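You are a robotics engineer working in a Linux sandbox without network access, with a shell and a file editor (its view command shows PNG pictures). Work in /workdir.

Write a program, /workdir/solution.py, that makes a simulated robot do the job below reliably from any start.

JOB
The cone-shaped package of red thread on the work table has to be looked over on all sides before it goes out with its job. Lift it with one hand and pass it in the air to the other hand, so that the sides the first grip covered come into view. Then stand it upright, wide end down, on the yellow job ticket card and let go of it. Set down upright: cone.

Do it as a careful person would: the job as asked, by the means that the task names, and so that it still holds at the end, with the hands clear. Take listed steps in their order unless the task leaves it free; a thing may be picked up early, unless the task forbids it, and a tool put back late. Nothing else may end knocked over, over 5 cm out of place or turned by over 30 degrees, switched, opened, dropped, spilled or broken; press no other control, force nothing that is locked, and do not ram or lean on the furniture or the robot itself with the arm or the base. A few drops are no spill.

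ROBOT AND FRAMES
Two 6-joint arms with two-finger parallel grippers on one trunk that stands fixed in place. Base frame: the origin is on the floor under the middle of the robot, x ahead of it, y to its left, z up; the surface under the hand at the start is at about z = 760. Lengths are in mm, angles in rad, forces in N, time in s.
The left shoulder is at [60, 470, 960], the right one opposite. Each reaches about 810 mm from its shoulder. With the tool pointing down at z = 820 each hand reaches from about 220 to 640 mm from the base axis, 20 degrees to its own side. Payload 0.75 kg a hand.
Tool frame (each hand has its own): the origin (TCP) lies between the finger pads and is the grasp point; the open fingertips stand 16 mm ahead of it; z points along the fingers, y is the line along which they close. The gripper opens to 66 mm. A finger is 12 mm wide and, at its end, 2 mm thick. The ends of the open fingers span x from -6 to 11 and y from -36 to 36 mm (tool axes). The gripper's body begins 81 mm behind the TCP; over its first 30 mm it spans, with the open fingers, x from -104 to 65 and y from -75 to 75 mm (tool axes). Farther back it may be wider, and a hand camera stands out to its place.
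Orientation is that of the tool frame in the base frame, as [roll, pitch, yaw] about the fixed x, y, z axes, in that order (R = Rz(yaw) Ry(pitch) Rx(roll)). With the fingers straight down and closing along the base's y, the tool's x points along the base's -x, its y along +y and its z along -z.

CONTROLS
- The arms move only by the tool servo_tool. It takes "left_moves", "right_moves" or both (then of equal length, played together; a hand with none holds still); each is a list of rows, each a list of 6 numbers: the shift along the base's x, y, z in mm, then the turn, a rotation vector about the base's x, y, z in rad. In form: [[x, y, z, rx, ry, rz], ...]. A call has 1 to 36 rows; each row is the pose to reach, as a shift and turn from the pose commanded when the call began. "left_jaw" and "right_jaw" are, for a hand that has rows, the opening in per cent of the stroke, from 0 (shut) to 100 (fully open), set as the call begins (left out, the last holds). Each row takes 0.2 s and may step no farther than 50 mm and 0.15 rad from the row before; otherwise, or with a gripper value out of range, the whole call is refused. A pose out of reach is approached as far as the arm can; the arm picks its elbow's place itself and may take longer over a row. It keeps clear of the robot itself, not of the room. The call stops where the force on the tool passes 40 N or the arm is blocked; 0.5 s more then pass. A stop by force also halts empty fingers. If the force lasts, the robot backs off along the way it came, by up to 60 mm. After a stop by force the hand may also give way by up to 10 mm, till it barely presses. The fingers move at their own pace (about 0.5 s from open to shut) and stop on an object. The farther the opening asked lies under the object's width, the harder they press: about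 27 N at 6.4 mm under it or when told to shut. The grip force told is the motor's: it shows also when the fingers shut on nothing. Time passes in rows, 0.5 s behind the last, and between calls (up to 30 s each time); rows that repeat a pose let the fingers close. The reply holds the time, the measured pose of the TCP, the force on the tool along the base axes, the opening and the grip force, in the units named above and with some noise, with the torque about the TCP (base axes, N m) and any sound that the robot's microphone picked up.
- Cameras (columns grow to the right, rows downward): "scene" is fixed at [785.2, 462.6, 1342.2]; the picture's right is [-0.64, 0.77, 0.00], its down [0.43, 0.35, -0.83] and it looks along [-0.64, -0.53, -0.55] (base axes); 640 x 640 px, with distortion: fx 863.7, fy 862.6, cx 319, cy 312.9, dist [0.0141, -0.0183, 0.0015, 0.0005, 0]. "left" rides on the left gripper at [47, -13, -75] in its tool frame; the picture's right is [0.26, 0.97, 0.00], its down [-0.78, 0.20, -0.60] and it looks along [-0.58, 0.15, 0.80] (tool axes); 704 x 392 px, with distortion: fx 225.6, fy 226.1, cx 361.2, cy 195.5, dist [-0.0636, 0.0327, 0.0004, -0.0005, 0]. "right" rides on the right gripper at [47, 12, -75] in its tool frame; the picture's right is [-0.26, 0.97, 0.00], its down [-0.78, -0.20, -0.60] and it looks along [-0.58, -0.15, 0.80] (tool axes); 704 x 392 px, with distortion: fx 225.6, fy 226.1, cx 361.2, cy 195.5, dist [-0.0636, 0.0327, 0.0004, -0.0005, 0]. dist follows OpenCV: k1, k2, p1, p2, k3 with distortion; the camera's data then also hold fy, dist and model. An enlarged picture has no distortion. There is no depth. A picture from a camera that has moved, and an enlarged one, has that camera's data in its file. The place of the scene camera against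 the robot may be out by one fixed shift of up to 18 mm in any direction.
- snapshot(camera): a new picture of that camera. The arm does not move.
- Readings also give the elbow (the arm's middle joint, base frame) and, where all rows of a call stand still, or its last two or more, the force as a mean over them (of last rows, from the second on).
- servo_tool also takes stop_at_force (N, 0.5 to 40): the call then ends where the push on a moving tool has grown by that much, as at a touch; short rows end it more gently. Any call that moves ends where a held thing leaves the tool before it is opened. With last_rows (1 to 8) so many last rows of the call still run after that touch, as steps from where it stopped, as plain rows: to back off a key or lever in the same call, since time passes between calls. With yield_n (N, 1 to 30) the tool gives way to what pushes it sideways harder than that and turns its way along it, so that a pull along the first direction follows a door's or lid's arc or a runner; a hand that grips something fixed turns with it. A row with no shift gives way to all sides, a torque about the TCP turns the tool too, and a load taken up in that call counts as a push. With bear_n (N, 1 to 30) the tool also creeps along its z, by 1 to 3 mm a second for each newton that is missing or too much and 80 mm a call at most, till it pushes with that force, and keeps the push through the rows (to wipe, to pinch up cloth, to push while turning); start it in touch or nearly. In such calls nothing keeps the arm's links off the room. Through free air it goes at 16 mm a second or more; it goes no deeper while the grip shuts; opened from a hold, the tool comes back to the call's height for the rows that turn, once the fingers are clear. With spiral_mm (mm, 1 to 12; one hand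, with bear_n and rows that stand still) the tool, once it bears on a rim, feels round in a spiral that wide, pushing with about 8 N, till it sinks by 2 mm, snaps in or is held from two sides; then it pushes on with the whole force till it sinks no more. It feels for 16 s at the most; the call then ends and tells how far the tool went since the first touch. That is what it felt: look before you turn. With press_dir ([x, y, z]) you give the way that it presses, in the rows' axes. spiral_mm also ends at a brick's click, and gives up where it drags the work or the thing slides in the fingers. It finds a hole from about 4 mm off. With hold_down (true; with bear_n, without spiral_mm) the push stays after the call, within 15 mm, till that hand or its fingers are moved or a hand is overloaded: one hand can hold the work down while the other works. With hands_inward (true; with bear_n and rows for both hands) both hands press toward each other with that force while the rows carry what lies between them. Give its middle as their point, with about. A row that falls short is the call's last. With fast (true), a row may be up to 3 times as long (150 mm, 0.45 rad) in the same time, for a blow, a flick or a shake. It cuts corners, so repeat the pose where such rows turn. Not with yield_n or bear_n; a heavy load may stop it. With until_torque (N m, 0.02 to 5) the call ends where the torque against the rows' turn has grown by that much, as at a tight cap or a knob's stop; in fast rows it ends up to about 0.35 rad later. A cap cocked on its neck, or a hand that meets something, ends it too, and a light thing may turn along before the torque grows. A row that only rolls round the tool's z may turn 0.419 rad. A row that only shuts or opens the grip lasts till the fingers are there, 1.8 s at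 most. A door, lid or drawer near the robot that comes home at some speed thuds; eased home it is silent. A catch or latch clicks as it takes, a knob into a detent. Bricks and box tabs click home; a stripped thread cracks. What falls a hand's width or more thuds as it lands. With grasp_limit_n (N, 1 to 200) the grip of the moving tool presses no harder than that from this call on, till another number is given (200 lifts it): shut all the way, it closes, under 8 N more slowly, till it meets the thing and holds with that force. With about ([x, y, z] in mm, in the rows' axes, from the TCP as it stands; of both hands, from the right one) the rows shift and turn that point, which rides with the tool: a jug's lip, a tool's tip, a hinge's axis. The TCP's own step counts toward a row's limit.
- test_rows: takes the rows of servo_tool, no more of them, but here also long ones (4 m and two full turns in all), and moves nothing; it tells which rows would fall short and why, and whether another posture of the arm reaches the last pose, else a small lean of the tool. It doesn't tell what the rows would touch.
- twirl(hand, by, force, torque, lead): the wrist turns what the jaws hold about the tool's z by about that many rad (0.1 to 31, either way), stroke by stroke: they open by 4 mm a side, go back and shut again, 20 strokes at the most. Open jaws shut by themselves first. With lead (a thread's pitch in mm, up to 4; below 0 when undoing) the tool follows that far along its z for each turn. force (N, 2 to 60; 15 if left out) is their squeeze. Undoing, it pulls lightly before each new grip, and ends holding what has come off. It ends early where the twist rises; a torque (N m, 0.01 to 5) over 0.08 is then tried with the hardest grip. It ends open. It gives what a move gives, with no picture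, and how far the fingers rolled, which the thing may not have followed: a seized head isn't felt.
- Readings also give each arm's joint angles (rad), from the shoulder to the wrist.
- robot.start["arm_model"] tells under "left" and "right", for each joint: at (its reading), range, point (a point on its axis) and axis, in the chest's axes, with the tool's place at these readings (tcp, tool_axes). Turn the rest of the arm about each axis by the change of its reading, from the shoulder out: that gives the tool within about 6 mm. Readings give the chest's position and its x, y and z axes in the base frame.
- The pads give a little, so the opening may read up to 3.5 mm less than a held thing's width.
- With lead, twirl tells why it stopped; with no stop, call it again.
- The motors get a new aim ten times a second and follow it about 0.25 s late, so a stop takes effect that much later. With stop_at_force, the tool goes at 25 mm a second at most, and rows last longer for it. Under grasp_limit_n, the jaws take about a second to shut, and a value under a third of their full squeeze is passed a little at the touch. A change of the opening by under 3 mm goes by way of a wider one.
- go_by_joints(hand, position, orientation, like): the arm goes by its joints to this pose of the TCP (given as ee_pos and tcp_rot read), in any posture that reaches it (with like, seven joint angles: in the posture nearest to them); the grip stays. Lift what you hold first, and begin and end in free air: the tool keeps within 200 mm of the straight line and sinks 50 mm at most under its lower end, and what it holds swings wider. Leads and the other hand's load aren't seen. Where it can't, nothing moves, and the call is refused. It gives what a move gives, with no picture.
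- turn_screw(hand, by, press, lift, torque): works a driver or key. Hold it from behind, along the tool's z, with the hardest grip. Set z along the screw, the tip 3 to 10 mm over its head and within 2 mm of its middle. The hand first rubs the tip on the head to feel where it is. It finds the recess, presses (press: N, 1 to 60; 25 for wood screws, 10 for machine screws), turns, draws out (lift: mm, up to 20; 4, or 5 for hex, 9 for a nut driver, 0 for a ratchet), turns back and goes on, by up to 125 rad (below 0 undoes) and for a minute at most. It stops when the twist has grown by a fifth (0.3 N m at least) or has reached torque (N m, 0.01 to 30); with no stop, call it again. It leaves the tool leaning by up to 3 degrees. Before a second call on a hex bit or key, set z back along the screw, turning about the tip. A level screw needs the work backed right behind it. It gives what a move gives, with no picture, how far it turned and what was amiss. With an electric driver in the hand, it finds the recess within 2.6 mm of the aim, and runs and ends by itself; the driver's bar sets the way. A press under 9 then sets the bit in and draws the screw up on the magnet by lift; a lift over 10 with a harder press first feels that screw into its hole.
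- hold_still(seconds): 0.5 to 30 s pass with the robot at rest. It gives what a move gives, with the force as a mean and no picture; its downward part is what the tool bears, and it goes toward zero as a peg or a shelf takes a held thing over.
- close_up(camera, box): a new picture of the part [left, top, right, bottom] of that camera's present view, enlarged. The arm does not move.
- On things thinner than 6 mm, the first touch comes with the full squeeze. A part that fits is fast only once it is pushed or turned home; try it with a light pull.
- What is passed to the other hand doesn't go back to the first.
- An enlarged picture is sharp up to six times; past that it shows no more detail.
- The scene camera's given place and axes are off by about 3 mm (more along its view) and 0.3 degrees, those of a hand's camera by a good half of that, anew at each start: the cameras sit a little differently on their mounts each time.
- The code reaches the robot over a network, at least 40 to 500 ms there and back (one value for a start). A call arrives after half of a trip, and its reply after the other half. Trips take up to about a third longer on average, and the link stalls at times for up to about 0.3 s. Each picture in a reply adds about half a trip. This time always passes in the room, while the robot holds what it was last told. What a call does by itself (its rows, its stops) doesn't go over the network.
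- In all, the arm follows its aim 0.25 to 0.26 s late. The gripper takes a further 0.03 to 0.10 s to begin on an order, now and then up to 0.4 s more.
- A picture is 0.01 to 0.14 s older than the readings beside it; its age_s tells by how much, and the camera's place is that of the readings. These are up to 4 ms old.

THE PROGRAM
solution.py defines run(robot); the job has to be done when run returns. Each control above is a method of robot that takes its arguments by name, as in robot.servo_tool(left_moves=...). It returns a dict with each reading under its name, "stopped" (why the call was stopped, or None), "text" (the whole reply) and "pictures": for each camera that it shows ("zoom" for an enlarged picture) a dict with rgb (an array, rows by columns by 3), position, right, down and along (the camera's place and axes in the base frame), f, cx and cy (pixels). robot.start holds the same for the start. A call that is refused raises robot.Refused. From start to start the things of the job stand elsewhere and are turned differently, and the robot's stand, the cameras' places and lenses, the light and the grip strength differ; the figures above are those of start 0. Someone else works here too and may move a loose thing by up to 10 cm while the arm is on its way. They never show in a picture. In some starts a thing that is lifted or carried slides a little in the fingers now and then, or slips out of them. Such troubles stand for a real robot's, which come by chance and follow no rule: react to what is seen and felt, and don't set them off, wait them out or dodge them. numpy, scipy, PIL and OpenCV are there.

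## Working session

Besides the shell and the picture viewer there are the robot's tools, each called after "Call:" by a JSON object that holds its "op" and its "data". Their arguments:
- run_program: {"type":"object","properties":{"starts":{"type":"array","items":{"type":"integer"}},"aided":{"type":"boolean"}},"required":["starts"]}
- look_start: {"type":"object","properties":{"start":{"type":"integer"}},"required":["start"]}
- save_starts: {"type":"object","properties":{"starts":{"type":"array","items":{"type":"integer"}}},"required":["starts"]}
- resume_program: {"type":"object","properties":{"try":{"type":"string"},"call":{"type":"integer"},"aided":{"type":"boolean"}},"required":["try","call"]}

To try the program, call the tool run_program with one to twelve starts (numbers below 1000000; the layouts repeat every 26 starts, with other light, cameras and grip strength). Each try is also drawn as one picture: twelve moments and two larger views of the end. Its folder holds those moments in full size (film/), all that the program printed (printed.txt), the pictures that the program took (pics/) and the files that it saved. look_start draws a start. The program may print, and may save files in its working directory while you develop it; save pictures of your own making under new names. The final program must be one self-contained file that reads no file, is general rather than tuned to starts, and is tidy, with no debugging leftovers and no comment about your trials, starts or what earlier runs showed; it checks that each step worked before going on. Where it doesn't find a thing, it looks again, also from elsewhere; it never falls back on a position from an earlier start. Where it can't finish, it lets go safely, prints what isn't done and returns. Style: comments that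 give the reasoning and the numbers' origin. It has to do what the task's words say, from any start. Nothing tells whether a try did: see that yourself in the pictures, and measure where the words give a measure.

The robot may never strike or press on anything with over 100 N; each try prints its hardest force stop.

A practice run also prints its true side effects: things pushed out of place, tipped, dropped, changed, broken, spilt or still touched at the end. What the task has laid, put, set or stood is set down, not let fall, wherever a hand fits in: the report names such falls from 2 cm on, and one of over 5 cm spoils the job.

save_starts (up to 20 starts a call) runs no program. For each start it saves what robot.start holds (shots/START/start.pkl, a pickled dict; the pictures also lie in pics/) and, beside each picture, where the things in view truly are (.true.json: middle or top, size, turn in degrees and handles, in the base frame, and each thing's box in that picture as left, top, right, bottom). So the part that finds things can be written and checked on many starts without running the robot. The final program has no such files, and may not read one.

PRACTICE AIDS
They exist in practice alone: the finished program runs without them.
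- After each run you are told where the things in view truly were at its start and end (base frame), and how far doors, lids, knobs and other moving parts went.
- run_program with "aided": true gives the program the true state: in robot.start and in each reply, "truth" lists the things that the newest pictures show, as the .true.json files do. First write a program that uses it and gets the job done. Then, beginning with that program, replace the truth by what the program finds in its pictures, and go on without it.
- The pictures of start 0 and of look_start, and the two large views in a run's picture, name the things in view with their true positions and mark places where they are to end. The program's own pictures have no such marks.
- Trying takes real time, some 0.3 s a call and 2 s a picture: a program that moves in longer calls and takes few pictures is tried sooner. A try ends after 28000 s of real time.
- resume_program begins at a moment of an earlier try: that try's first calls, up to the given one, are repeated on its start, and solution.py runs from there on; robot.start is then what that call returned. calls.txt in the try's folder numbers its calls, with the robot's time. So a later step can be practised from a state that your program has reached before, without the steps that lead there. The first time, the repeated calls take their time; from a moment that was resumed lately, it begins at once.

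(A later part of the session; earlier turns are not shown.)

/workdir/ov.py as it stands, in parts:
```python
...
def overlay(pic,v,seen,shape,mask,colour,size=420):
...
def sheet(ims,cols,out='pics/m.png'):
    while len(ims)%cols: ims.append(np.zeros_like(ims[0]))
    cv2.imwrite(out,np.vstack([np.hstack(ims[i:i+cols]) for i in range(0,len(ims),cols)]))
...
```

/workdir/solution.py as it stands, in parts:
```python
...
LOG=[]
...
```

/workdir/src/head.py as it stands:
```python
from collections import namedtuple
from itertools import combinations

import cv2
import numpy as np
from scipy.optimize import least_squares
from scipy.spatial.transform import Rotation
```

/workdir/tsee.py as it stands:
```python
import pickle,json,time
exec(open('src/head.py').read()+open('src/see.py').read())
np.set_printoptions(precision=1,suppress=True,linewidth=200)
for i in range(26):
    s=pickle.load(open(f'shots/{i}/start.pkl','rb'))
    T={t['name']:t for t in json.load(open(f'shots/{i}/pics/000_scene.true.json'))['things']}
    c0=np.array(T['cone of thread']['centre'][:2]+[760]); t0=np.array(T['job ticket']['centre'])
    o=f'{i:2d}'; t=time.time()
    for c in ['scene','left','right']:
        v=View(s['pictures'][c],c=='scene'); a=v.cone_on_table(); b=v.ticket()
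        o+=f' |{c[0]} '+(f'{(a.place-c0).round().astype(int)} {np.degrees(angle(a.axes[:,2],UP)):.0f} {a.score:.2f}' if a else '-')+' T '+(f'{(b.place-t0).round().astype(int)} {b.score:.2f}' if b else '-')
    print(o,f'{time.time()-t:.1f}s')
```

```bash
cd /workdir; cat > src/see.py <<'E'
# ----------------------------------------------------------------------------- the things
TABLE = 760.0                       # height of the table top (from the job's description)
UP = np.array([0.0, 0.0, 1.0])
# The cone as (height over its foot, radius), measured in an enlarged picture: the red winding
# and the white nose of the tube above it.  The tube's white rim below has a radius of 31.
WINDING = [(9.5, 30.5), (13.6, 34.0), (98.7, 23.0), (104.1, 15.6)]
NOSE = [(104.1, 15.6), (117.0, 13.5)]
TAPER = np.arctan2(34.0 - 23.0, 98.7 - 13.6)


def rings(profile):
    turn = np.linspace(0, 2 * np.pi, 48, endpoint=False)
    return np.vstack([np.c_[r * np.cos(turn), r * np.sin(turn), h + 0 * turn] for h, r in profile])


CONE_SHAPE, NOSE_SHAPE = rings(WINDING), rings(NOSE)
TICKET_SHAPE = np.array([[x * 63.5, y * 38.0, 0.0] for x in (-1, 1) for y in (-1, 1)])  # 5 x 3 inch

# A thing as one picture shows it: `place` is the middle of the cone's foot or of the ticket,
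# `axes` its rotation (z along the cone's axis or the ticket's normal), `score` how well it
# fits (1 at best), and `share` how much of it is in sight.
Seen = namedtuple("Seen", "place axes score share")


def unit(v):
    return v / np.linalg.norm(v)


def turned(rotvec):
    return Rotation.from_rotvec(rotvec).as_matrix()


def angle(a, b):
    return float(np.arccos(np.clip(unit(a) @ unit(b), -1, 1)))


def swing(a, b):
    """The shortest rotation that takes direction a to direction b."""
    normal = np.cross(a, b)
    return turned(normal / max(np.linalg.norm(normal), 1e-9) * angle(a, b))


def cone_width(height):
    return 2 * float(np.interp(height, *zip(*WINDING)))


def in_work_area(point):
    """Ahead of the trunk and within what the two arms can reach."""
    return 200 < point[0] < 850 and abs(point[1]) < 900


# ----------------------------------------------------------------------------- seeing
def hull_distance(points, corners):
    """Signed distance (positive outside) of 2-D points from the corners' convex hull."""
    start = corners[cv2.convexHull(corners.astype(np.float32), returnPoints=False)[:, 0]]
    side = np.roll(start, -1, axis=0) - start
    normal = np.c_[side[:, 1], -side[:, 0]] / np.maximum(np.linalg.norm(side, axis=1), 1e-9)[:, None]
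    return (points @ normal.T - (start * normal).sum(1)).max(1)


class View:
    """One picture: finds the cone and the ticket by fitting their known outlines to it."""

    def __init__(self, picture, fixed):
        self.eye = np.array(picture["position"], float)
        self.axes = np.array([picture[k] for k in ("right", "down", "along")], float)
        self.f = picture["f"]
        self.lens = np.array([[self.f, 0, picture["cx"]],
                              [0, picture.get("fy", self.f), picture["cy"]], [0, 0, 1]])
        self.dist = np.array(picture.get("dist", np.zeros(5)), float)
        # How far the camera's told pose may be out, in rad and in mm of the table's height:
        # the scene camera by 0.3 degrees and a shift, a hand's camera by 2 to 6 degrees.
        self.sd_turn, self.sd_height = (0.01, 10.0) if fixed else (0.07, 20.0)
        rgb = cv2.GaussianBlur(np.asarray(picture["rgb"], np.float32), (0, 0), 0.7)
        # Table, walls and floor are near grey, so the bright dull pixels give the light's colour.
        some = rgb[::4, ::4].reshape(-1, 3)
        top = some.max(1)
        dull = some[(some.min(1) > 0.62 * top) & (top > 70) & (top < 250)]
        white = np.median(dull, axis=0) if len(dull) > 50 else np.full(3, 150.0)
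        r, g, b = np.moveaxis(rgb * (white.mean() / white).astype(np.float32), 2, 0)
        # The thread has three times as much red as green or blue; wood and the manila patterns
        # have far less, and orange things lack the blue.
        self.redness = r - (g + b) / 2
        self.red = (r > 1.7 * np.maximum(g, b)) & (self.redness > 18) & (g - b < 0.2 * (r - b))
        # (r - g) / (r - b) is under 0.2 on the ticket, even overexposed, and over 0.4 on manila.
        self.yellowness = g - b - 1.2 * np.maximum(r - g, 0)
        self.yellow = (b < 0.84 * g) & (r - g < 0.29 * (r - b)) & (g < 1.15 * r) & (g > 80)
        # What may stand in front of a thing: the black robot, and the cone before the ticket.
        self.in_front = (np.maximum(r, g) < 0.5 * white.mean()) | self.red

    def flat(self, points):
        """Points of the base frame in an ideal picture (pixels from the optical axis)."""
        q = (points - self.eye) @ self.axes.T
        return self.f * q[:, :2] / np.maximum(q[:, 2:], 10.0)

    def pixels(self, points):
        rays = np.c_[np.clip(self.flat(points) / self.f, -1.8, 1.8), np.ones(len(points))]
        return cv2.projectPoints(rays, np.zeros(3), np.zeros(3), self.lens, self.dist)[0][:, 0]

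    def undistorted(self, pixels):
        pixels = np.asarray(pixels, float).reshape(-1, 1, 2)
        return self.f * cv2.undistortPoints(pixels, self.lens, self.dist)[:, 0]

    def on_level(self, flat, height):
        """Where the rays through ideal picture points meet a level plane; None if one doesn't."""
        rays = np.c_[flat / self.f, np.ones(len(flat))] @ self.axes
        reach = (height - self.eye[2]) / np.minimum(rays[:, 2], -1e-9)
        return self.eye + reach[:, None] * rays if ((0 < reach) & (reach < 3000)).all() else None

    def cover(self, points):
        """The mask of the points' convex outline, and its whole area, in the picture or not."""
        hull = cv2.convexHull(self.pixels(points).round().astype(np.int32))
        mask = cv2.fillConvexPoly(np.zeros(self.red.shape, np.uint8), hull, 1)
        return mask > 0, max(cv2.contourArea(hull), 1.0)

    @staticmethod
    def blobs(mask, most):
        """The largest patches of a mask; parts split by a thin line or by print count as one."""
        mask = cv2.morphologyEx(mask.astype(np.uint8), cv2.MORPH_OPEN, np.ones((3, 3), np.uint8))
        count, labels = cv2.connectedComponents(cv2.dilate(mask, np.ones((5, 5), np.uint8)))
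        areas = np.bincount(labels[mask > 0], minlength=count)
        return [(labels == k) & (mask > 0) for k in np.argsort(-areas)[:most] if areas[k] > 120]

    def outline(self, blob, colour):
        """Sub-pixel points round a patch, and which of them border on something in front."""
        contours = cv2.findContours(blob.astype(np.uint8), cv2.RETR_EXTERNAL, cv2.CHAIN_APPROX_NONE)[0]
        points = np.vstack(contours)[:, 0]
        points = points[((points > 4) & (points < np.array(blob.shape[::-1]) - 5)).all(1)]
        points = points[::1 + len(points) // 300]
        if len(points) < 20:
            return None
        slope = np.gradient(cv2.GaussianBlur(blob.astype(np.float32), (0, 0), 2.0))
        normal = -np.stack([s[points[:, 1], points[:, 0]] for s in slope[::-1]], axis=1)
        normal /= np.maximum(np.linalg.norm(normal, axis=1, keepdims=True), 1e-9)
        steps = np.arange(-4, 4.1, 0.5)
        line = (points[:, None] + steps[None, :, None] * normal[:, None]).astype(np.float32)
        level = cv2.remap(colour, line[..., 0], line[..., 1], cv2.INTER_LINEAR)
        inner, outer = level[:, :5].max(1), level[:, -2:].mean(1)
        # The edge is where the colour has fallen half way, whatever the blur.
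        above = level - (inner + outer)[:, None] / 2
        last = np.minimum(len(steps) - 1 - np.argmax(above[:, ::-1] > 0, axis=1), len(steps) - 2)
        a, b = (above[np.arange(len(points)), last + k] for k in (0, 1))
        edge = points + normal * (steps[last] + 0.5 * a / np.maximum(a - b, 1e-3))[:, None]
        within, beyond = (tuple(line[:, k].round().astype(int).T[::-1]) for k in (0, -1))
        good = blob[within] & ~blob[beyond] & (inner - outer > 10) & (b <= 0)
        if good.sum() < 20:
            return None
        return self.undistorted(edge[good]), self.in_front[beyond][good]

    def fit(self, blob, outline, shape, place, axes, sd_place, sd_turn):
        """Move a shape from a guess, held by the given spreads, till it matches the outline."""
        edge, maybe_cut = outline
        spread = np.r_[sd_place, sd_turn]
        weight = np.sqrt(40 / len(edge)) / 0.5      # worth about 40 points good to half a pixel
        outermost = hull_distance(edge, edge) > -2.0

        def placed(points, x):
            return place + x[:3] + points @ (turned(x[3:]) @ axes).T

        def nose_in_front(x):
            over = (turned(x[3:]) @ axes)[:, 2] @ (self.eye - place - x[:3])
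            return shape is CONE_SHAPE and over > NOSE[0][0]

        def misfit(x, tolerance, used, nose):
            out = hull_distance(edge, self.flat(placed(shape, x)))
            if nose:
                out = np.maximum(out, -hull_distance(edge, self.flat(placed(NOSE_SHAPE, x))))
            # No colour can lie outside the outline, but anything in front may cut into it.
            cut = np.where(maybe_cut, 0.3, 1.0) * out / np.sqrt(1 + (out / tolerance) ** 2)
            spill = out / (1 + (out / (2 * tolerance)) ** 2) ** 0.25
            return np.r_[weight * used * np.where(out < 0, cut, spill), x / spread]

        x = np.zeros(6)
        for tolerance, fine in ((20.0, False), (4.0, False), (3.0, True), (1.0, True)):
            x = least_squares(misfit, x, x_scale=[1] * 3 + [0.02] * 3, max_nfev=20, ftol=1e-4,
                              args=(tolerance, outermost | fine, fine and nose_in_front(x))).x
        # A good fit holds the whole patch, has no background inside, and stays near the guess.
        cover, area = self.cover(placed(shape, x))
        if nose_in_front(x):
            hidden = cover & self.cover(placed(NOSE_SHAPE, x))[0]
            cover, area = cover & ~hidden, max(area - hidden.sum(), 1.0)
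        held = (blob & cover).sum()
        score = held / blob.sum() * held / max((cover & (blob | ~self.in_front)).sum(), 1)
        score -= 0.01 * np.sum((x / spread) ** 2)
        return Seen(place + x[:3], turned(x[3:]) @ axes, score, held / area)

    def cone_near(self, place, axes, sd_place=25.0, sd_turn=0.1):
        """The cone where it is expected, also in a hand and in the air; None if it isn't there."""
        zone = self.cover(place + CONE_SHAPE @ axes.T)[0]
        parts = [b for b in self.blobs(self.red, 5) if (b & zone).any()]
        outline = parts and self.outline(np.any(parts, axis=0), self.redness)
        if not outline:
            return None
        return best_of([self.fit(np.any(parts, axis=0), outline, CONE_SHAPE, place, axes,
                                 [sd_place] * 3, [sd_turn] * 3)], share=0.35)

    def cone_on_table(self):
        """The cone anywhere on the table, standing or lying; None if it isn't in the picture."""
        spread = [60, 60, self.sd_height]
        fits = []
        for blob in self.blobs(self.red, 3):
            outline = self.outline(blob, self.redness)
            # The winding's middle is 53 mm up the axis, where it has a radius of 29.
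            centre = self.undistorted(np.argwhere(blob).mean(0)[::-1])
            standing, lying = self.on_level(centre, TABLE + 53), self.on_level(centre, TABLE + 29)
            if outline is None or standing is None or not in_work_area(standing[0]):
                continue
            fits.append(self.fit(blob, outline, CONE_SHAPE, standing[0] - 53 * UP, np.eye(3),
                                 spread, [self.sd_turn] * 3))
            if fits[-1].score > 0.9:
                continue
            for heading in np.arange(6) * np.pi / 3:
                axes = turned(heading * UP) @ turned([0, np.pi / 2 + TAPER, 0])
                fits.append(self.fit(blob, outline, CONE_SHAPE, lying[0] - 53 * axes[:, 2], axes,
                                     spread, [self.sd_turn + 0.02] * 2 + [1.0]))
        return best_of(fits, share=0.55)

    def ticket(self):
        """The ticket anywhere on the table, also partly hidden; None if it isn't in the picture."""
        fits = []
        parts = self.blobs(self.yellow, 4)
        # The cone in front of it may cut the ticket in two.
        for blob in parts + [a | b for a, b in combinations(parts[:3], 2)]:
            outline = self.outline(blob, self.yellowness)
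            rim = outline and self.on_level(outline[0], TABLE)
            if rim is None or not in_work_area(rim.mean(0)):
                continue
            centre, sides, degrees = cv2.minAreaRect(rim[:, :2].astype(np.float32))
            if not 60 < max(sides) < 220:
                continue
            heading = np.radians(degrees + (90 if sides[0] < sides[1] else 0))
            for axes in turned(heading * UP), turned((heading + np.pi / 2) * UP):
                fits.append(self.fit(blob, outline, TICKET_SHAPE, np.r_[centre, TABLE], axes,
                                     [60, 60, self.sd_height], [self.sd_turn] * 2 + [1.0]))
                if fits[-1].score > 0.9:
                    break
        return best_of(fits, share=0.35)


def best_of(fits, share):
    """The best fit that shows at least that share of the thing.  True ones score over 0.85."""
    return max((f for f in fits if f.score > 0.75 and f.share > share),
               key=lambda f: f.score + 0.1 * f.share, default=None)

E
sed -i 's/{a.score:.2f}/{a.score:.2f} {a.share:.1f}/; s/{b.score:.2f}/{b.score:.2f} {b.share:.1f}/' tsee.py
python3 tsee.py | tr -s ' '
cat > t2.py <<'E'
from ov import *
L=pickle.load(open('runs/004_start10/out.pkl','rb')); ims=[]
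for tag,c,pic,r,tr in L:
    t=[t for t in tr if t['name'].startswith('cone')][0]; foot=np.array(t['centre'])-[0,0,58.5]
    v=View(pic,c=='scene'); a=v.cone_near(foot,np.eye(3))
    o=f'{tag} {c}'
    if a:
        o+=f' d {a.place-foot} axis {np.degrees(a.axes[:2,2])} {a.score:.2f} {a.share:.2f}'
        if c!='scene':
            R=Rotation.from_euler('xyz',r[c+'_tcp_rot']).as_matrix(); p=np.array(r[c+'_ee_pos'])
            o+=f' tcp in cone: {a.axes.T@(p-a.place)}'
    print(o); ims.append(overlay(pic,v,a,CONE_SHAPE,v.red,v.redness,300))
sheet(ims,5)
E
python3 t2.py
```

```text
 0 |s [ 5 -5 -2] 0 0.96 1.0 T [10 0 7] 0.97 1.0 |l [ 9 15 -15] 3 0.95 0.8 T [ 9 17 -14] 0.95 0.8 |r [6 8 5] 3 0.94 0.6 T [-2 7 6] 0.98 1.0 0.2s
 1 |s [ 6 0 -3] 0 0.92 1.0 T [-4 -5 7] 0.98 1.0 |l - T - |r - T [-2 7 5] 0.97 0.7 0.2s
 2 |s [-11 -6 -2] 0 0.95 1.0 T [-7 -5 5] 0.98 1.0 |l [ 0 -16 -5] 5 0.90 0.7 T [ 10 -17 17] 0.96 0.7 |r - T [ 6 -15 -2] 0.97 1.0 0.3s
 3 |s [-3 4 -3] 0 0.95 1.0 T [3 6 6] 0.97 1.0 |l - T [ 35 -53 -33] 0.78 0.4 |r [ 1 -1 -14] 1 0.93 1.0 T [ 3 -3 -5] 0.98 0.9 0.2s
 4 |s [-6 13 -5] 0 0.94 1.0 T [-7 2 2] 0.98 1.0 |l [-22 13 -6] 5 0.88 0.9 T [-27 12 -12] 0.95 1.0 |r [ 9 0 -6] 1 0.95 0.9 T [-7 -7 -2] 0.95 1.0 0.5s
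 5 |s [-14 -10 -6] 0 0.96 1.0 T [-11 -6 1] 0.97 1.0 |l [-1 -4 -4] 1 0.88 0.9 T [-10 -8 1] 0.97 0.7 |r [ 9 -2 -15] 4 0.92 1.0 T [13 -1 3] 0.96 1.0 0.5s
 6 |s [-14 14 -14] 0 0.90 1.0 T [-3 3 3] 0.98 1.0 |l [ -6 -22 1] 4 0.92 1.0 T [-11 -21 12] 0.95 0.9 |r [-9 0 -9] 2 0.95 0.8 T [-7 -1 -5] 0.98 0.9 0.2s
 7 |s [-7 23 -9] 0 0.92 1.0 T [-3 7 4] 0.99 1.0 |l [ 6 -25 -15] 3 0.87 0.9 T [-14 -25 9] 0.96 0.6 |r - T [ -9 -39 -2] 0.97 1.0 0.4s
 8 |s [ 5 13 1] 0 0.95 1.0 T [8 5 8] 0.97 1.0 |l [12 -2 -4] 2 0.90 0.9 T [ 6 -2 0] 0.98 0.8 |r - T [-13 -5 -4] 0.97 1.0 0.4s
 9 |s [ 4 4 -8] 0 0.93 1.0 T [10 -1 1] 0.97 1.0 |l [-11 -12 1] 3 0.91 0.9 T [-11 -55 -46] 0.76 0.6 |r [ 19 -13 -19] 4 0.92 1.0 T [ 14 -17 1] 0.96 1.0 0.3s
10 |s [-1 -5 -6] 0 0.95 1.0 T [4 2 3] 0.97 1.0 |l - T - |r - T [6 8 4] 0.97 0.9 0.4s
11 |s [ -4 -15 -3] 0 0.95 1.0 T [ 2 -10 7] 0.97 1.0 |l [ 4 -21 -5] 2 0.90 0.9 T [ -6 -29 7] 0.96 0.5 |r - T [ -5 -19 -8] 0.96 1.0 0.4s
12 |s [-13 2 -10] 0 0.93 0.9 T [-10 5 -1] 0.97 1.0 |l [16 15 -5] 3 0.89 0.9 T [24 12 -9] 0.96 0.7 |r - T [12 8 1] 0.98 1.0 0.7s
13 |s [-18 21 -12] 0 0.92 1.0 T [-13 7 3] 0.97 1.0 |l [ 0 5 -15] 2 0.88 0.9 T [ 7 3 -1] 0.97 0.8 |r - T [-20 13 -2] 0.96 1.0 0.4s
14 |s [ 4 -4 -6] 0 0.95 1.0 T [ 7 -2 1] 0.99 1.0 |l [-26 -16 -13] 5 0.88 0.9 T [-41 -17 1] 0.96 1.0 |r - T [-12 -6 -6] 0.97 1.0 0.4s
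15 |s [-3 8 -8] 0 0.93 1.0 T [6 6 4] 0.98 1.0 |l [-19 -7 -8] 6 0.92 1.0 T [-6 0 4] 0.96 0.9 |r - T [11 -2 9] 0.97 1.0 0.4s
16 |s [11 9 -9] 0 0.92 1.0 T [ 1 7 -1] 0.98 1.0 |l - T [-1 -3 1] 0.96 0.9 |r - T [-7 -8 -8] 0.96 0.5 0.6s
17 |s [-21 12 -15] 0 0.87 0.9 T [-8 7 3] 0.96 1.0 |l - T - |r - T [ 0 -12 3] 0.96 1.0 0.3s
18 |s [-8 -6 -1] 0 0.95 1.0 T [ 1 -11 7] 0.98 1.0 |l [ 11 15 -10] 4 0.89 0.9 T [ -5 11 -13] 0.96 0.8 |r - T [-11 15 1] 0.97 1.0 0.5s
19 |s [ -7 -11 -3] 0 0.95 1.0 T [-2 -6 6] 0.96 1.0 |l [ -7 -11 -18] 3 0.87 0.9 T - |r - T [ 0 -4 -6] 0.99 1.0 0.4s
20 |s [ 3 -7 2] 0 0.96 1.0 T [ 8 -3 9] 0.97 1.0 |l - T - |r [ -4 12 -16] 6 0.92 0.7 T - 0.2s
21 |s [ 4 -7 -2] 0 0.94 1.0 T [ 7 -5 3] 0.97 1.0 |l [ -3 -29 -11] 4 0.87 0.9 T - |r - T [17 14 11] 0.95 1.0 0.4s
22 |s [ 3 8 -7] 0 0.94 1.0 T [ 7 11 3] 0.99 1.0 |l [20 15 -8] 3 0.93 0.8 T - |r [ -9 -4 -14] 3 0.93 1.0 T [-10 -10 -11] 0.93 0.5 0.2s
23 |s [-11 0 -7] 0 0.94 1.0 T [-3 -8 3] 0.99 1.0 |l [11 0 -1] 2 0.94 0.7 T [13 0 -1] 0.98 0.6 |r [-3 3 2] 4 0.95 1.0 T [-10 -1 -2] 0.97 0.8 0.2s
24 |s [-18 -5 -11] 0 0.90 0.9 T [-11 0 9] 0.98 1.0 |l [14 7 -7] 2 0.90 0.9 T [-17 8 -14] 0.97 1.0 |r [-18 18 6] 3 0.95 0.8 T [-15 13 -3] 0.98 1.0 0.5s
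25 |s [-12 -16 -4] 0 0.91 1.0 T [ -5 -12 11] 0.96 1.0 |l [11 -2 0] 2 0.91 0.9 T [20 -2 11] 0.98 0.8 |r [ 3 -6 -5] 5 0.93 1.0 T [-15 -8 -1] 0.97 1.0 0.3s
far right d [ 0.4 18.9 19.2] axis [-0.8 -3.4] 0.92 0.97 tcp in cone: [-131.8 -316.1  152.8]
pre130 left d [ 0.2 -6.1 -3. ] axis [0.5 1.2] 0.94 0.97 tcp in cone: [-43.2  39.6 225.3]
pre70 left d [ 0.5 -3.5 -2.1] axis [0.5 1.1] 0.96 0.98 tcp in cone: [-27.1  24.3 164.9]
pre35 left d [ 0.9 -2.6 -1.6] axis [0.5 1.1] 0.96 0.98 tcp in cone: [-16.2  13.7 131.3]
pre0 left d [ 1.2 -1.8 -1.2] axis [0.7 0.9] 0.98 0.98 tcp in cone: [-6.4  5.4 98.7]
pre0 scene d [-0.9 -4.6 -5.2] axis [-0.4  0.1] 0.96 0.83
shut left d [ 1.1 -1.5 -1.6] axis [0.3 1.1] 0.98 0.97 tcp in cone: [-5.6  4.6 98.2]
lift left d [-0.6 -0.2 -1.8] axis [ 2.1 -0.5] 0.97 0.98 tcp in cone: [-5.9  4.3 98. ]
carry left d [ 0.3 -3.3 -2.2] axis [0.7 1.1] 0.97 0.97 tcp in cone: [-5.2  5.7 98.6]
carry scene d [-1.9 -6.  -5.1] axis [-0.5  0.3] 0.96 0.83
carry right d [-1.9 11.  15.6] axis [-0.5 -2.5] 0.93 0.88 tcp in cone: [-140.  -235.    84.7]
pre130 right d [-5.  11.5  9.1] axis [-0.8 -3.6] 0.95 0.89 tcp in cone: [ -72.2 -100.9  108.2]
pre80 right d [-5.8 10.2  8. ] axis [-0.5 -3.5] 0.96 0.91 tcp in cone: [-46.6 -63.6  87.5]
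pre scene d [-1.6 -5.7 -4.6] axis [-0.4  0.4] 0.95 0.83
pre left d [-0.  -2.4 -1.9] axis [0.8 1.2] 0.98 0.97 tcp in cone: [-5.4  5.3 98.5]
```

View /workdir/pics/m.png

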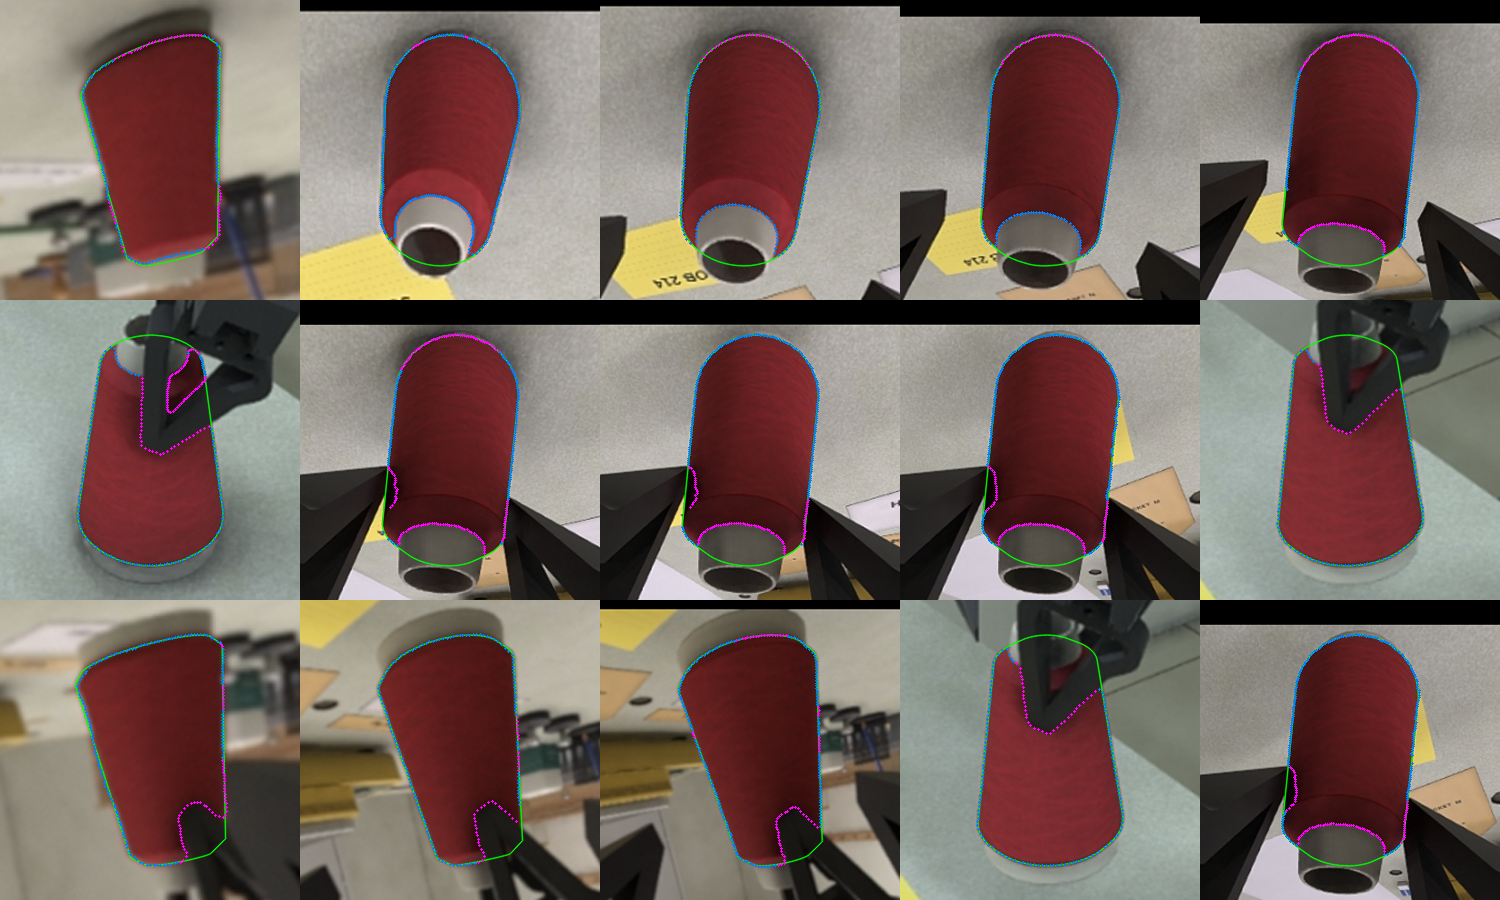

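```bash
cd /workdir; cat src/head.py src/see.py > solution.py; cat >> solution.py <<'E'
import pickle
np.set_printoptions(precision=1,suppress=True,linewidth=200)
SH={'left':np.array([60,470,960.]),'right':np.array([60,-470,960.])}
def frame(az,pitch,roll=0):
    return (Rotation.from_euler('z',az)*Rotation.from_euler('y',np.pi/2+pitch)*Rotation.from_euler('z',roll)).as_matrix()
def azim(h,p): d=p-SH[h]; return np.arctan2(d[1],d[0])
def run(robot):
    S={'r':robot.start}; LOG=[]
    v=View(robot.start['pictures']['scene'],True)
    for s,shape in ((v.cone_on_table(),np.vstack([CONE_SHAPE,NOSE_SHAPE])),(v.ticket(),TICKET_SHAPE)):
        P=v.pixels(s.place+shape@s.axes.T); c=(P.min(0)+P.max(0))/2; w=np.ptp(P,axis=0).max()*0.7
        LOG.append(robot.close_up(camera='scene',box=[int(x) for x in np.clip(np.r_[c-w,c+w],0,640)]))
    pickle.dump(LOG,open('out.pkl','wb'))
    if abs(robot.start['left_ee_pos'][0]-350)>1: return
    def pose(h): return np.array(S['r'][h+'_ee_pos']),Rotation.from_euler('xyz',S['r'][h+'_tcp_rot']).as_matrix()
    def rows(h,ps,pitch):
        p0,R0=pose(h); return [list(q-p0)+list(Rotation.from_matrix(frame(azim(h,q),pitch)@R0.T).as_rotvec()) for q in ps]
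    def go(h,p,pitch,**kw):
        for it in range(3):
            p0,R0=pose(h); row=np.array(rows(h,[np.array(p,float)],pitch)[0]); n=int(max(1,np.ceil(np.linalg.norm(row[:3])/35),np.ceil(np.linalg.norm(row[3:])/.11)))
            S['r']=robot.servo_tool(**{h+'_moves':[list(row*(k+1)/n) for k in range(n)]},**kw)
    go('right',[330,-200,980],np.radians(60))
    for x in (490,430,380):
      for tg in (65,50):
        c=np.array([x,0,850.]); go('left',c+[0,0,92],np.radians(tg),left_jaw=75)
        for tt in (20,10):
            g=c+[0,0,58]; z=frame(azim('right',g),np.radians(tt))[:,2]
            go('right',g-110*z,np.radians(tt))
            o=[]
            for name,d in (('deep',z),('up',UP),('side',np.cross(UP,unit(z*[1,1,0])))):
                r=robot.test_rows(right_moves=rows('right',[g+d*k for k in range(-15,56,2)],np.radians(tt)))
                o.append(r['text'][:130] if name=='deep' and x==490 else r['text'].split('short:')[-1][:14])
            print(x,tg,tt,(pose('left')[0]-c).round(),o)
E
```

```text
(no output)
```

Call:
{"op": "run_program", "data": {"starts": [10,6,17,20,13,24], "aided": true}}

```text
start 10: the program ran to its end; ended at 57 s after 95 calls; force stops 0; side effects: none; picture: runs/005_start10/film.png
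truly, at the start (base frame, mm): cone of thread middle [464.0, 107.0, 818.0], turned -1.0 degrees; job ticket middle [548.0, -15.0, 760.0], turned -97.0 degrees; collar pattern middle [651.0, 240.0, 760.0], turned 91.0 degrees; pattern weight middle [660.0, 415.0, 780.0], turned 170.0 degrees
truly, at the end (base frame, mm): cone of thread middle [464.0, 107.0, 818.0], turned -1.0 degrees; job ticket middle [548.0, -15.0, 760.0], turned -97.0 degrees; patch pocket pattern middle [695.0, 15.0, 760.0], turned 94.0 degrees; collar pattern middle [651.0, 240.0, 760.0], turned 91.0 degrees; placket pattern middle [725.0, 210.0, 760.0], turned 87.0 degrees
truly, parts that move: tare key slides from 0 (shut) to 2 (open) mm: -0 at the start, -0 to -0 on the way, -0 at the end
490 65 20 [-0. -1. 86.] ['every row is in reach', 'every row is i', 'every row is i']
490 65 10 [-0. -1. 86.] ['every row is in reach', 'every row is i', 'every row is i']
490 50 20 [-0. -1. 93.] ['every row is in reach', 'every row is i', 'every row is i']
490 50 10 [-0. -0. 94.] ['every row is in reach', 'every row is i', 'every row is i']
430 65 20 [ 1. -1. 99.] ['every row is i', 'every row is i', 'every row is i']
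430 65 10 [ 0. -1. 99.] ['every row is i', 'every row is i', 'every row is i']
430 50 20 [ 0. -0. 92.] ['every row is i', 'every row is i', 'every row is i']
430 50 10 [-0.  0. 92.] ['every row is i', 'every row is i', 'every row is i']
380 65 20 [-0. -2. 95.] ['every row is i', 'every row is i', 'every row is i']
380 65 10 [-0. -2. 94.] ['every row is i', 'every row is i', 'every row is i']
380 50 20 [ 0.  0. 92.] ['every row is i', 'every row is i', 'every row is i']
380 50 10 [ 0.  1. 93.] ['every row is i', 'every row is i', 'every row is i']

start 6: the program ran to its end; ended at 1 s after 2 calls; force stops 0; side effects: none; picture: runs/005_start6/film.png
truly, at the start (base frame, mm): cone of thread middle [415.0, 68.0, 818.0], turned 34.0 degrees; job ticket middle [446.0, -45.0, 760.0], turned 179.0 degrees; collar pattern middle [601.0, 190.0, 760.0], turned 91.0 degrees; pattern weight middle [610.0, 365.0, 780.0], turned 170.0 degrees; placket pattern middle [675.0, 160.0, 760.0], turned 87.0 degrees; patch pocket pattern middle [645.0, -35.0, 760.0], turned 94.0 degrees; pattern weight middle [695.0, 350.0, 780.0], turned 90.0 degrees; tare key middle [788.0, 169.0, 815.0], slid to -0.0 (shut 0.0, open 2.0)
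truly, at the end (base frame, mm): cone of thread middle [415.0, 68.0, 818.0], turned 34.0 degrees; job ticket middle [446.0, -45.0, 760.0], turned 179.0 degrees; collar pattern middle [601.0, 190.0, 760.0], turned 91.0 degrees; pattern weight middle [610.0, 365.0, 780.0], turned 170.0 degrees; placket pattern middle [675.0, 160.0, 760.0], turned 87.0 degrees; patch pocket pattern middle [645.0, -35.0, 760.0], turned 94.0 degrees; pattern weight middle [695.0, 350.0, 780.0], turned 90.0 degrees; tare key middle [788.0, 169.0, 815.0], slid to -0.0 (shut 0.0, open 2.0)
truly, parts that move: tare key slides from 0 (shut) to 2 (open) mm: -0 at the start, -0 to -0 on the way, -0 at the end

start 17: the program ran to its end; ended at 2 s after 2 calls; force stops 0; side effects: none; picture: runs/005_start17/film.png
truly, at the start (base frame, mm): cone of thread middle [612.0, 246.0, 818.0], turned 162.0 degrees; job ticket middle [546.0, -184.0, 760.0], turned 118.0 degrees; pencil middle [720.0, 657.0, 845.0], turned 90.0 degrees
truly, at the end (base frame, mm): cone of thread middle [612.0, 246.0, 818.0], turned 162.0 degrees; job ticket middle [546.0, -184.0, 760.0], turned 118.0 degrees; pencil middle [720.0, 657.0, 845.0], turned 90.0 degrees

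start 20: the program ran to its end; ended at 0 s after 2 calls; force stops 0; side effects: none; picture: runs/005_start20/film.png
truly, at the start (base frame, mm): cone of thread middle [445.0, 98.0, 818.0], turned 31.0 degrees; job ticket middle [550.0, -14.0, 760.0], turned -172.0 degrees; collar pattern middle [651.0, 240.0, 760.0], turned 91.0 degrees; pattern weight middle [660.0, 415.0, 780.0], turned 170.0 degrees
truly, at the end (base frame, mm): cone of thread middle [445.0, 98.0, 818.0], turned 31.0 degrees; job ticket middle [550.0, -14.0, 760.0], turned -172.0 degrees; collar pattern middle [651.0, 240.0, 760.0], turned 91.0 degrees; pattern weight middle [660.0, 415.0, 780.0], turned 170.0 degrees

start 13: the program ran to its end; ended at 0 s after 2 calls; force stops 0; side effects: none; picture: runs/005_start13/film.png
truly, at the start (base frame, mm): cone of thread middle [495.0, 160.0, 818.0], turned 112.0 degrees; job ticket middle [460.0, -116.0, 760.0], turned -117.0 degrees; collar pattern middle [601.0, 240.0, 760.0], turned 91.0 degrees; patch pocket pattern middle [645.0, 15.0, 760.0], turned 94.0 degrees
truly, at the end (base frame, mm): cone of thread middle [495.0, 160.0, 818.0], turned 112.0 degrees; job ticket middle [460.0, -116.0, 760.0], turned -117.0 degrees; collar pattern middle [601.0, 240.0, 760.0], turned 91.0 degrees; patch pocket pattern middle [645.0, 15.0, 760.0], turned 94.0 degrees

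start 24: the program ran to its end; ended at 1 s after 2 calls; force stops 0; side effects: none; picture: runs/005_start24/film.png
truly, at the start (base frame, mm): cone of thread middle [429.0, 191.0, 818.0], turned -82.0 degrees; job ticket middle [421.0, -169.0, 760.0], turned -88.0 degrees; collar pattern middle [601.0, 240.0, 760.0], turned 91.0 degrees; patch pocket pattern middle [645.0, 15.0, 760.0], turned 94.0 degrees; placket pattern middle [675.0, 210.0, 760.0], turned 87.0 degrees
truly, at the end (base frame, mm): cone of thread middle [429.0, 191.0, 818.0], turned -82.0 degrees; job ticket middle [421.0, -169.0, 760.0], turned -88.0 degrees; collar pattern middle [601.0, 240.0, 760.0], turned 91.0 degrees; patch pocket pattern middle [645.0, 15.0, 760.0], turned 94.0 degrees; placket pattern middle [675.0, 210.0, 760.0], turned 87.0 degrees
```

```bash
cd /workdir; cat > t3.py <<'E'
from ov import *
for i in (10,6,17,20,13,24):
    L=pickle.load(open(f'runs/005_start{i}/out.pkl','rb'))
    T={t['name']:t for t in json.load(open(f'shots/{i}/pics/000_scene.true.json'))['things']}
    c0=np.array(T['cone of thread']['centre'][:2]+[760]); t0=np.array(T['job ticket']['centre'])
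    v=View(L[0]['pictures']['zoom'],True); w=View(L[1]['pictures']['zoom'],True)
    v.sd_height=w.sd_height=100
    a=v.cone_on_table(); b=w.ticket(); ray=unit(c0-v.eye); d=(a.place-c0)-(b.place-t0)
    print(i,a.place-c0,b.place-t0,'rel depth %',round(100*d@ray/np.linalg.norm(c0-v.eye),2),'cone',round(100*(a.place-c0)@ray/np.linalg.norm(c0-v.eye),2),a.score.round(2),b.score.round(2))
E
python3 t3.py
cat > grip.py <<'E'
import numpy as np
def box(x,y,z): return np.array([[a,b,c] for a in x for b in y for c in z],float)
def parts(width,side):
    P=[]
    for s in(1,-1):
        w=width/2
        P.append(np.array([[x,s*(w+y),z] for x,y,z in [(-3,0,16),(9,0,16),(-3,2,16),(9,2,16),(-29,0,-58),(29,0,-58),(-29,17,-52),(29,17,-52),(-22,0,-74),(22,0,-74),(-22,19,-74),(22,19,-74)]]))
    P.append(box((-22,30),(-64,64),(-98,-72)))
    P.append(box((-24,24),(-22,22),(-200,-98)))
    c,s=np.cos(.436),np.sin(.436)
    b=box((-21,21),(-21,21),(-23,0)); P.append(np.c_[-82.5+c*b[:,0]+s*b[:,2]+3,b[:,1],-104.6-s*b[:,0]+c*b[:,2]])
    P.append(box((40,65),(side*13-13,side*13+13),(-98,-74)))
    return P
E
cat > t4.py <<'E'
from ov import *
from grip import parts
L=pickle.load(open('runs/004_start10/out.pkl','rb')); ims=[]
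def draw(pic,v,p,R,w,side,centre,k,size=620):
    c=v.pixels(np.array([centre]))[0]; M=np.array([[k,0,size/2-k*c[0]],[0,k,size/2-k*c[1]]])
    out=cv2.warpAffine((255*(pic['rgb'][...,::-1]/255.)**.55).astype(np.uint8),M,(size,size),flags=cv2.INTER_CUBIC)
    for P in parts(w,side):
        q=v.pixels(p+P@R.T)@M[:,:2].T+M[:,2]
        cv2.polylines(out,[(cv2.convexHull(q.astype(np.float32))*16).astype(np.int32)],True,(0,255,0),1,cv2.LINE_AA,4)
    return out
for tag,c,pic,r,tr in L:
    if (tag,c) in(('pre0','scene'),('pre80','right'),('pre130','right'),('pre','left')):
        t=[t for t in tr if t['name'].startswith('cone')][0]; foot=np.array(t['centre'])-[0,0,58.5]
        v=View(pic,c=='scene'); a=v.cone_near(foot,np.eye(3))
        R=Rotation.from_euler('xyz',r['left_tcp_rot']).as_matrix(); p=np.array(r['left_ee_pos'])
        if c!='left':
            E=swing(unit(np.array([.013,.02,1])),a.axes[:,2]); p=a.place+E@(p-foot-[0,-2.4,-1.9]); R=E@R
        ims.append(draw(pic,v,p,R,r['left_gripper_width']+(2 if tag!='pre0' else 0),-1,p-(60 if c!='left' else 20)*R[:,2],{'scene':1.7,'right':2,'left':1}[c]))
sheet(ims,2)
E
python3 t4.py
```

```text
10 [ 1.9 -0.7 -1.4] [4.6 2.8 3.3] rel depth % 0.83 cone 0.06 0.98 0.99
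6 [-7.4  7.9 -4.7] [-2.8  3.8  2. ] rel depth % 0.79 cone 0.92 0.99 0.99
17 [-10.8   9.3   0.2] [-7.6  8.1  3.1] rel depth % 0.41 cone 0.67 0.98 0.99
20 [ 4.8 -5.1  4.7] [ 7.7 -3.   9. ] rel depth % 0.71 cone -0.55 0.99 0.99
13 [-14.6  11.7  -0.9] [-12.6   7.3   2.4] rel depth % 0.44 cone 0.78 0.98 0.99
24 [-13.   -1.3   0.6] [-10.8   0.5   8.4] rel depth % 0.72 cone 0.4 0.98 0.99
```

View /workdir/pics/m.png

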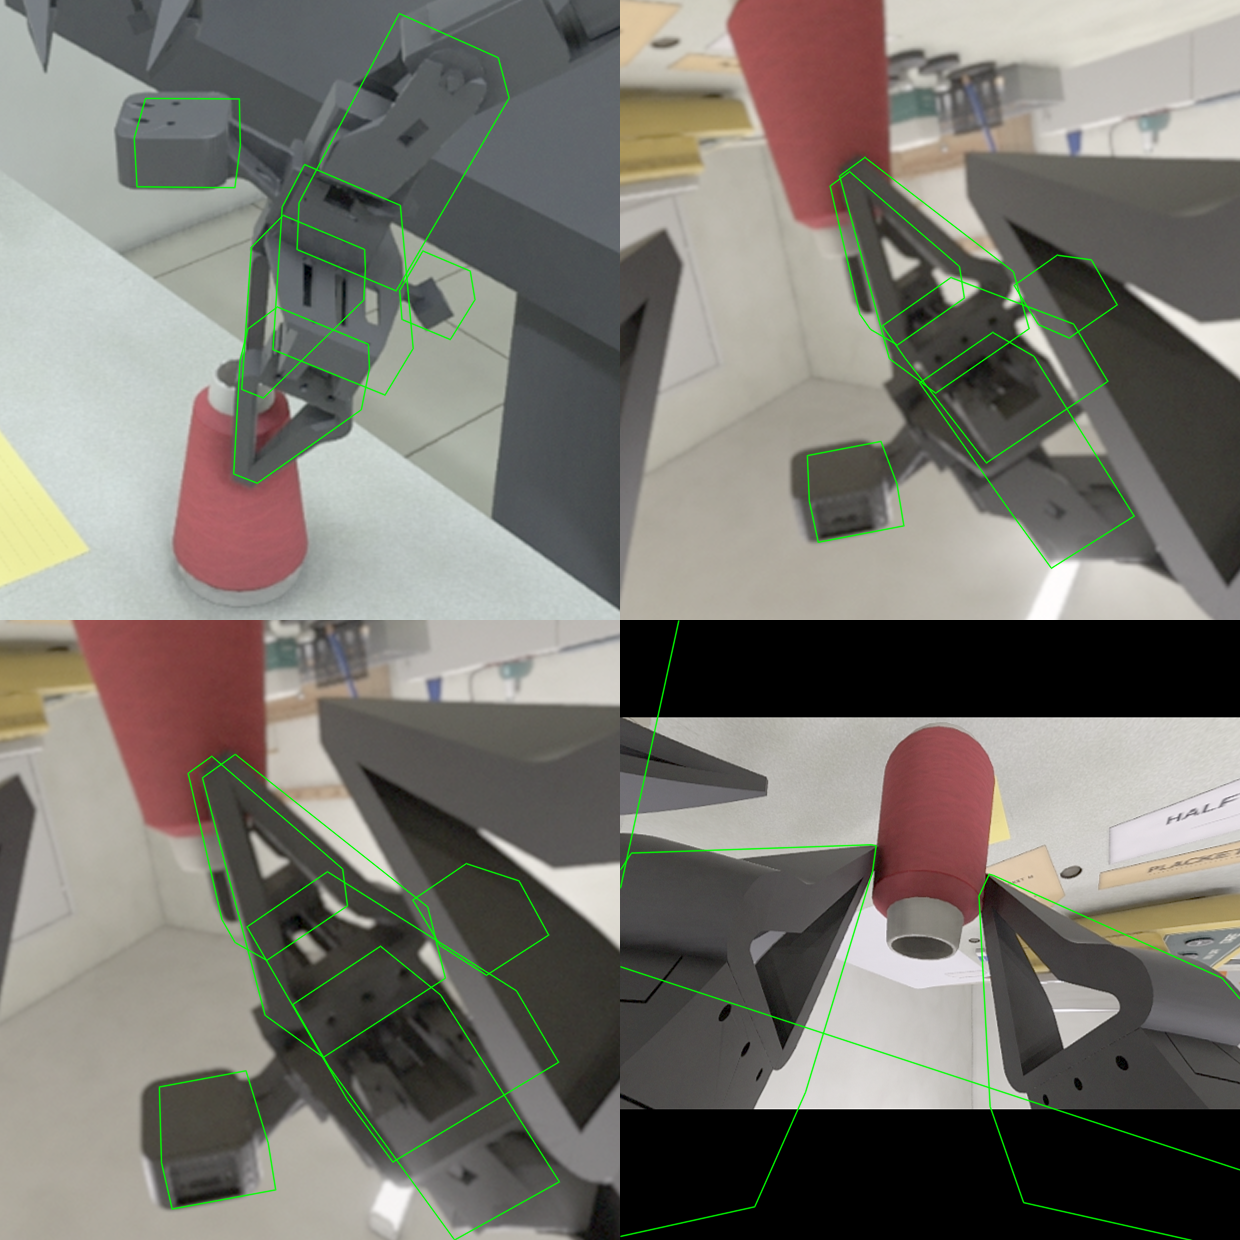

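```bash
cd /workdir; sed -i 's/+s\*b\[:,2\]+3/+s*b[:,2]-3/; s/box((-22,30),(-64,64),(-98,-72))/box((-22,32),(-75,75),(-102,-76))/' grip.py
sed -i 's/^WINDING = .*/WINDING = [(9.5, 30.3), (13.6, 33.7), (98.5, 22.8), (103.9, 15.5)]/; s/^NOSE = .*/NOSE = [(103.9, 15.5), (117.0, 13.5)]/; s/^TAPER = .*/TAPER = np.arctan2(33.7 - 22.8, 98.5 - 13.6)/' src/see.py
cat > clr.py <<'E'
import numpy as np
from grip import parts
from scipy.spatial.transform import Rotation
def frame(az,pitch,roll=0):
    return (Rotation.from_euler('z',az)*Rotation.from_euler('y',np.pi/2+pitch)*Rotation.from_euler('z',roll)).as_matrix()
rng=np.random.default_rng(0); D=rng.normal(size=(6000,3)); D/=np.linalg.norm(D,axis=1)[:,None]
def clear(phi,tg,tt,hg,ht,back=0):
    Rg,Rt=frame(-np.radians(phi)/2,np.radians(tg)),frame(np.radians(phi)/2,np.radians(tt))
    A=[((P@Rg.T+[0,0,hg])@D.T).min(0) for w in (50,66) for P in parts(w,-1)]
    B=[((P@Rt.T+[0,0,ht]-back*Rt[:,2])@D.T).max(0) for w in(56,66) for P in parts(w,1)]
    M=np.array([[(a-b).max() for b in B] for a in A]); n=['f','f','rail','wrist','d405','cam']
    i,j=np.unravel_index(M.argmin(),M.shape); return f'{M.min():3.0f} {n[i%6]}-{n[j%6]}'.ljust(14)
if __name__=='__main__':
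  for hg,ht in((92,58),):
    for tg in (45,55,65,75):
        for tt in (10,15,20):
            print(hg,ht,tg,tt,[clear(phi,tg,tt,hg,ht) for phi in (95,105,120,135,150)])
E
python3 clr.py
cat > plat.py <<'E'
from ov import *
# platform front top corner (robot's right), seen in starts 0, 20, 19 ; table edge
obs={0:(11,163),20:(35,131),2:None}
A=[];b=[]
for i,px in {0:(11,163),20:(35,131),19:(194,187),10:(177,162)}.items():
    v=View(pickle.load(open(f'shots/{i}/start.pkl','rb'))['pictures']['scene'],True)
    d=unit(np.r_[v.undistorted(px)[0]/v.f,1]@v.axes); P=np.eye(3)-np.outer(d,d); A.append(P); b.append(P@v.eye)
for i,px in {15:(645,200),23:(575,135),7:(385,72),6:(530,135)}.items():
    v=View(pickle.load(open(f'shots/{i}/start.pkl','rb'))['pictures']['scene'],True)
    print(i,[v.on_level(v.undistorted(px),z) for z in (800,834,860)])
x=np.linalg.lstsq(np.vstack(A),np.concatenate(b),rcond=None); print(x[0],x[1])
E
python3 plat.py
```

```text
92 58 45 10 ['  0 f-f       ', ' -1 f-f       ', ' -2 f-f       ', ' -2 f-f       ', ' -3 f-f       ']
92 58 45 15 [' -5 f-f       ', ' -4 f-f       ', ' -4 f-f       ', ' -4 f-f       ', ' -5 f-f       ']
92 58 45 20 ['-10 f-f       ', ' -7 f-f       ', ' -8 f-f       ', ' -7 f-f       ', ' -7 f-f       ']
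92 58 55 10 ['  3 f-f       ', '  1 f-f       ', ' -0 f-f       ', ' -2 f-f       ', ' -4 f-f       ']
92 58 55 15 [' -1 f-f       ', ' -2 f-f       ', ' -3 f-f       ', ' -4 f-f       ', ' -5 f-f       ']
92 58 55 20 [' -5 f-f       ', ' -5 f-f       ', ' -5 f-f       ', ' -7 f-f       ', ' -7 f-f       ']
92 58 65 10 ['  3 rail-d405 ', '  4 f-f       ', ' -1 f-f       ', ' -2 f-f       ', ' -3 f-f       ']
92 58 65 15 [' -1 rail-d405 ', ' -0 f-f       ', ' -2 f-f       ', ' -4 f-f       ', ' -5 f-f       ']
92 58 65 20 [' -2 rail-d405 ', ' -3 f-f       ', ' -4 f-f       ', ' -5 f-f       ', ' -6 f-f       ']
92 58 75 10 ['  1 rail-d405 ', '  4 rail-d405 ', '  1 f-f       ', ' -3 f-f       ', ' -3 f-f       ']
92 58 75 15 ['-10 rail-d405 ', ' -2 rail-d405 ', ' -2 f-f       ', ' -4 f-f       ', ' -4 f-f       ']
92 58 75 20 ['-16 rail-d405 ', ' -4 rail-d405 ', ' -4 f-f       ', ' -6 f-f       ', ' -6 f-f       ']
15 [array([[ 88.8, 644.1, 800. ]]), array([[127.3, 621.7, 834. ]]), array([[156.7, 604.5, 860. ]])]
23 [array([[119.2, 661.2, 800. ]]), array([[164.4, 601.6, 834. ]]), array([[199., 556., 860.]])]
7 [array([[131.8, 693.7, 800. ]]), array([[167.4, 621.5, 834. ]]), array([[194.6, 566.3, 860. ]])]
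6 [array([[149.7, 637.2, 800. ]]), array([[182.3, 592.5, 834. ]]), array([[207.2, 558.3, 860. ]])]
[ 165.1 -626.3  826.7] [150.5]
```

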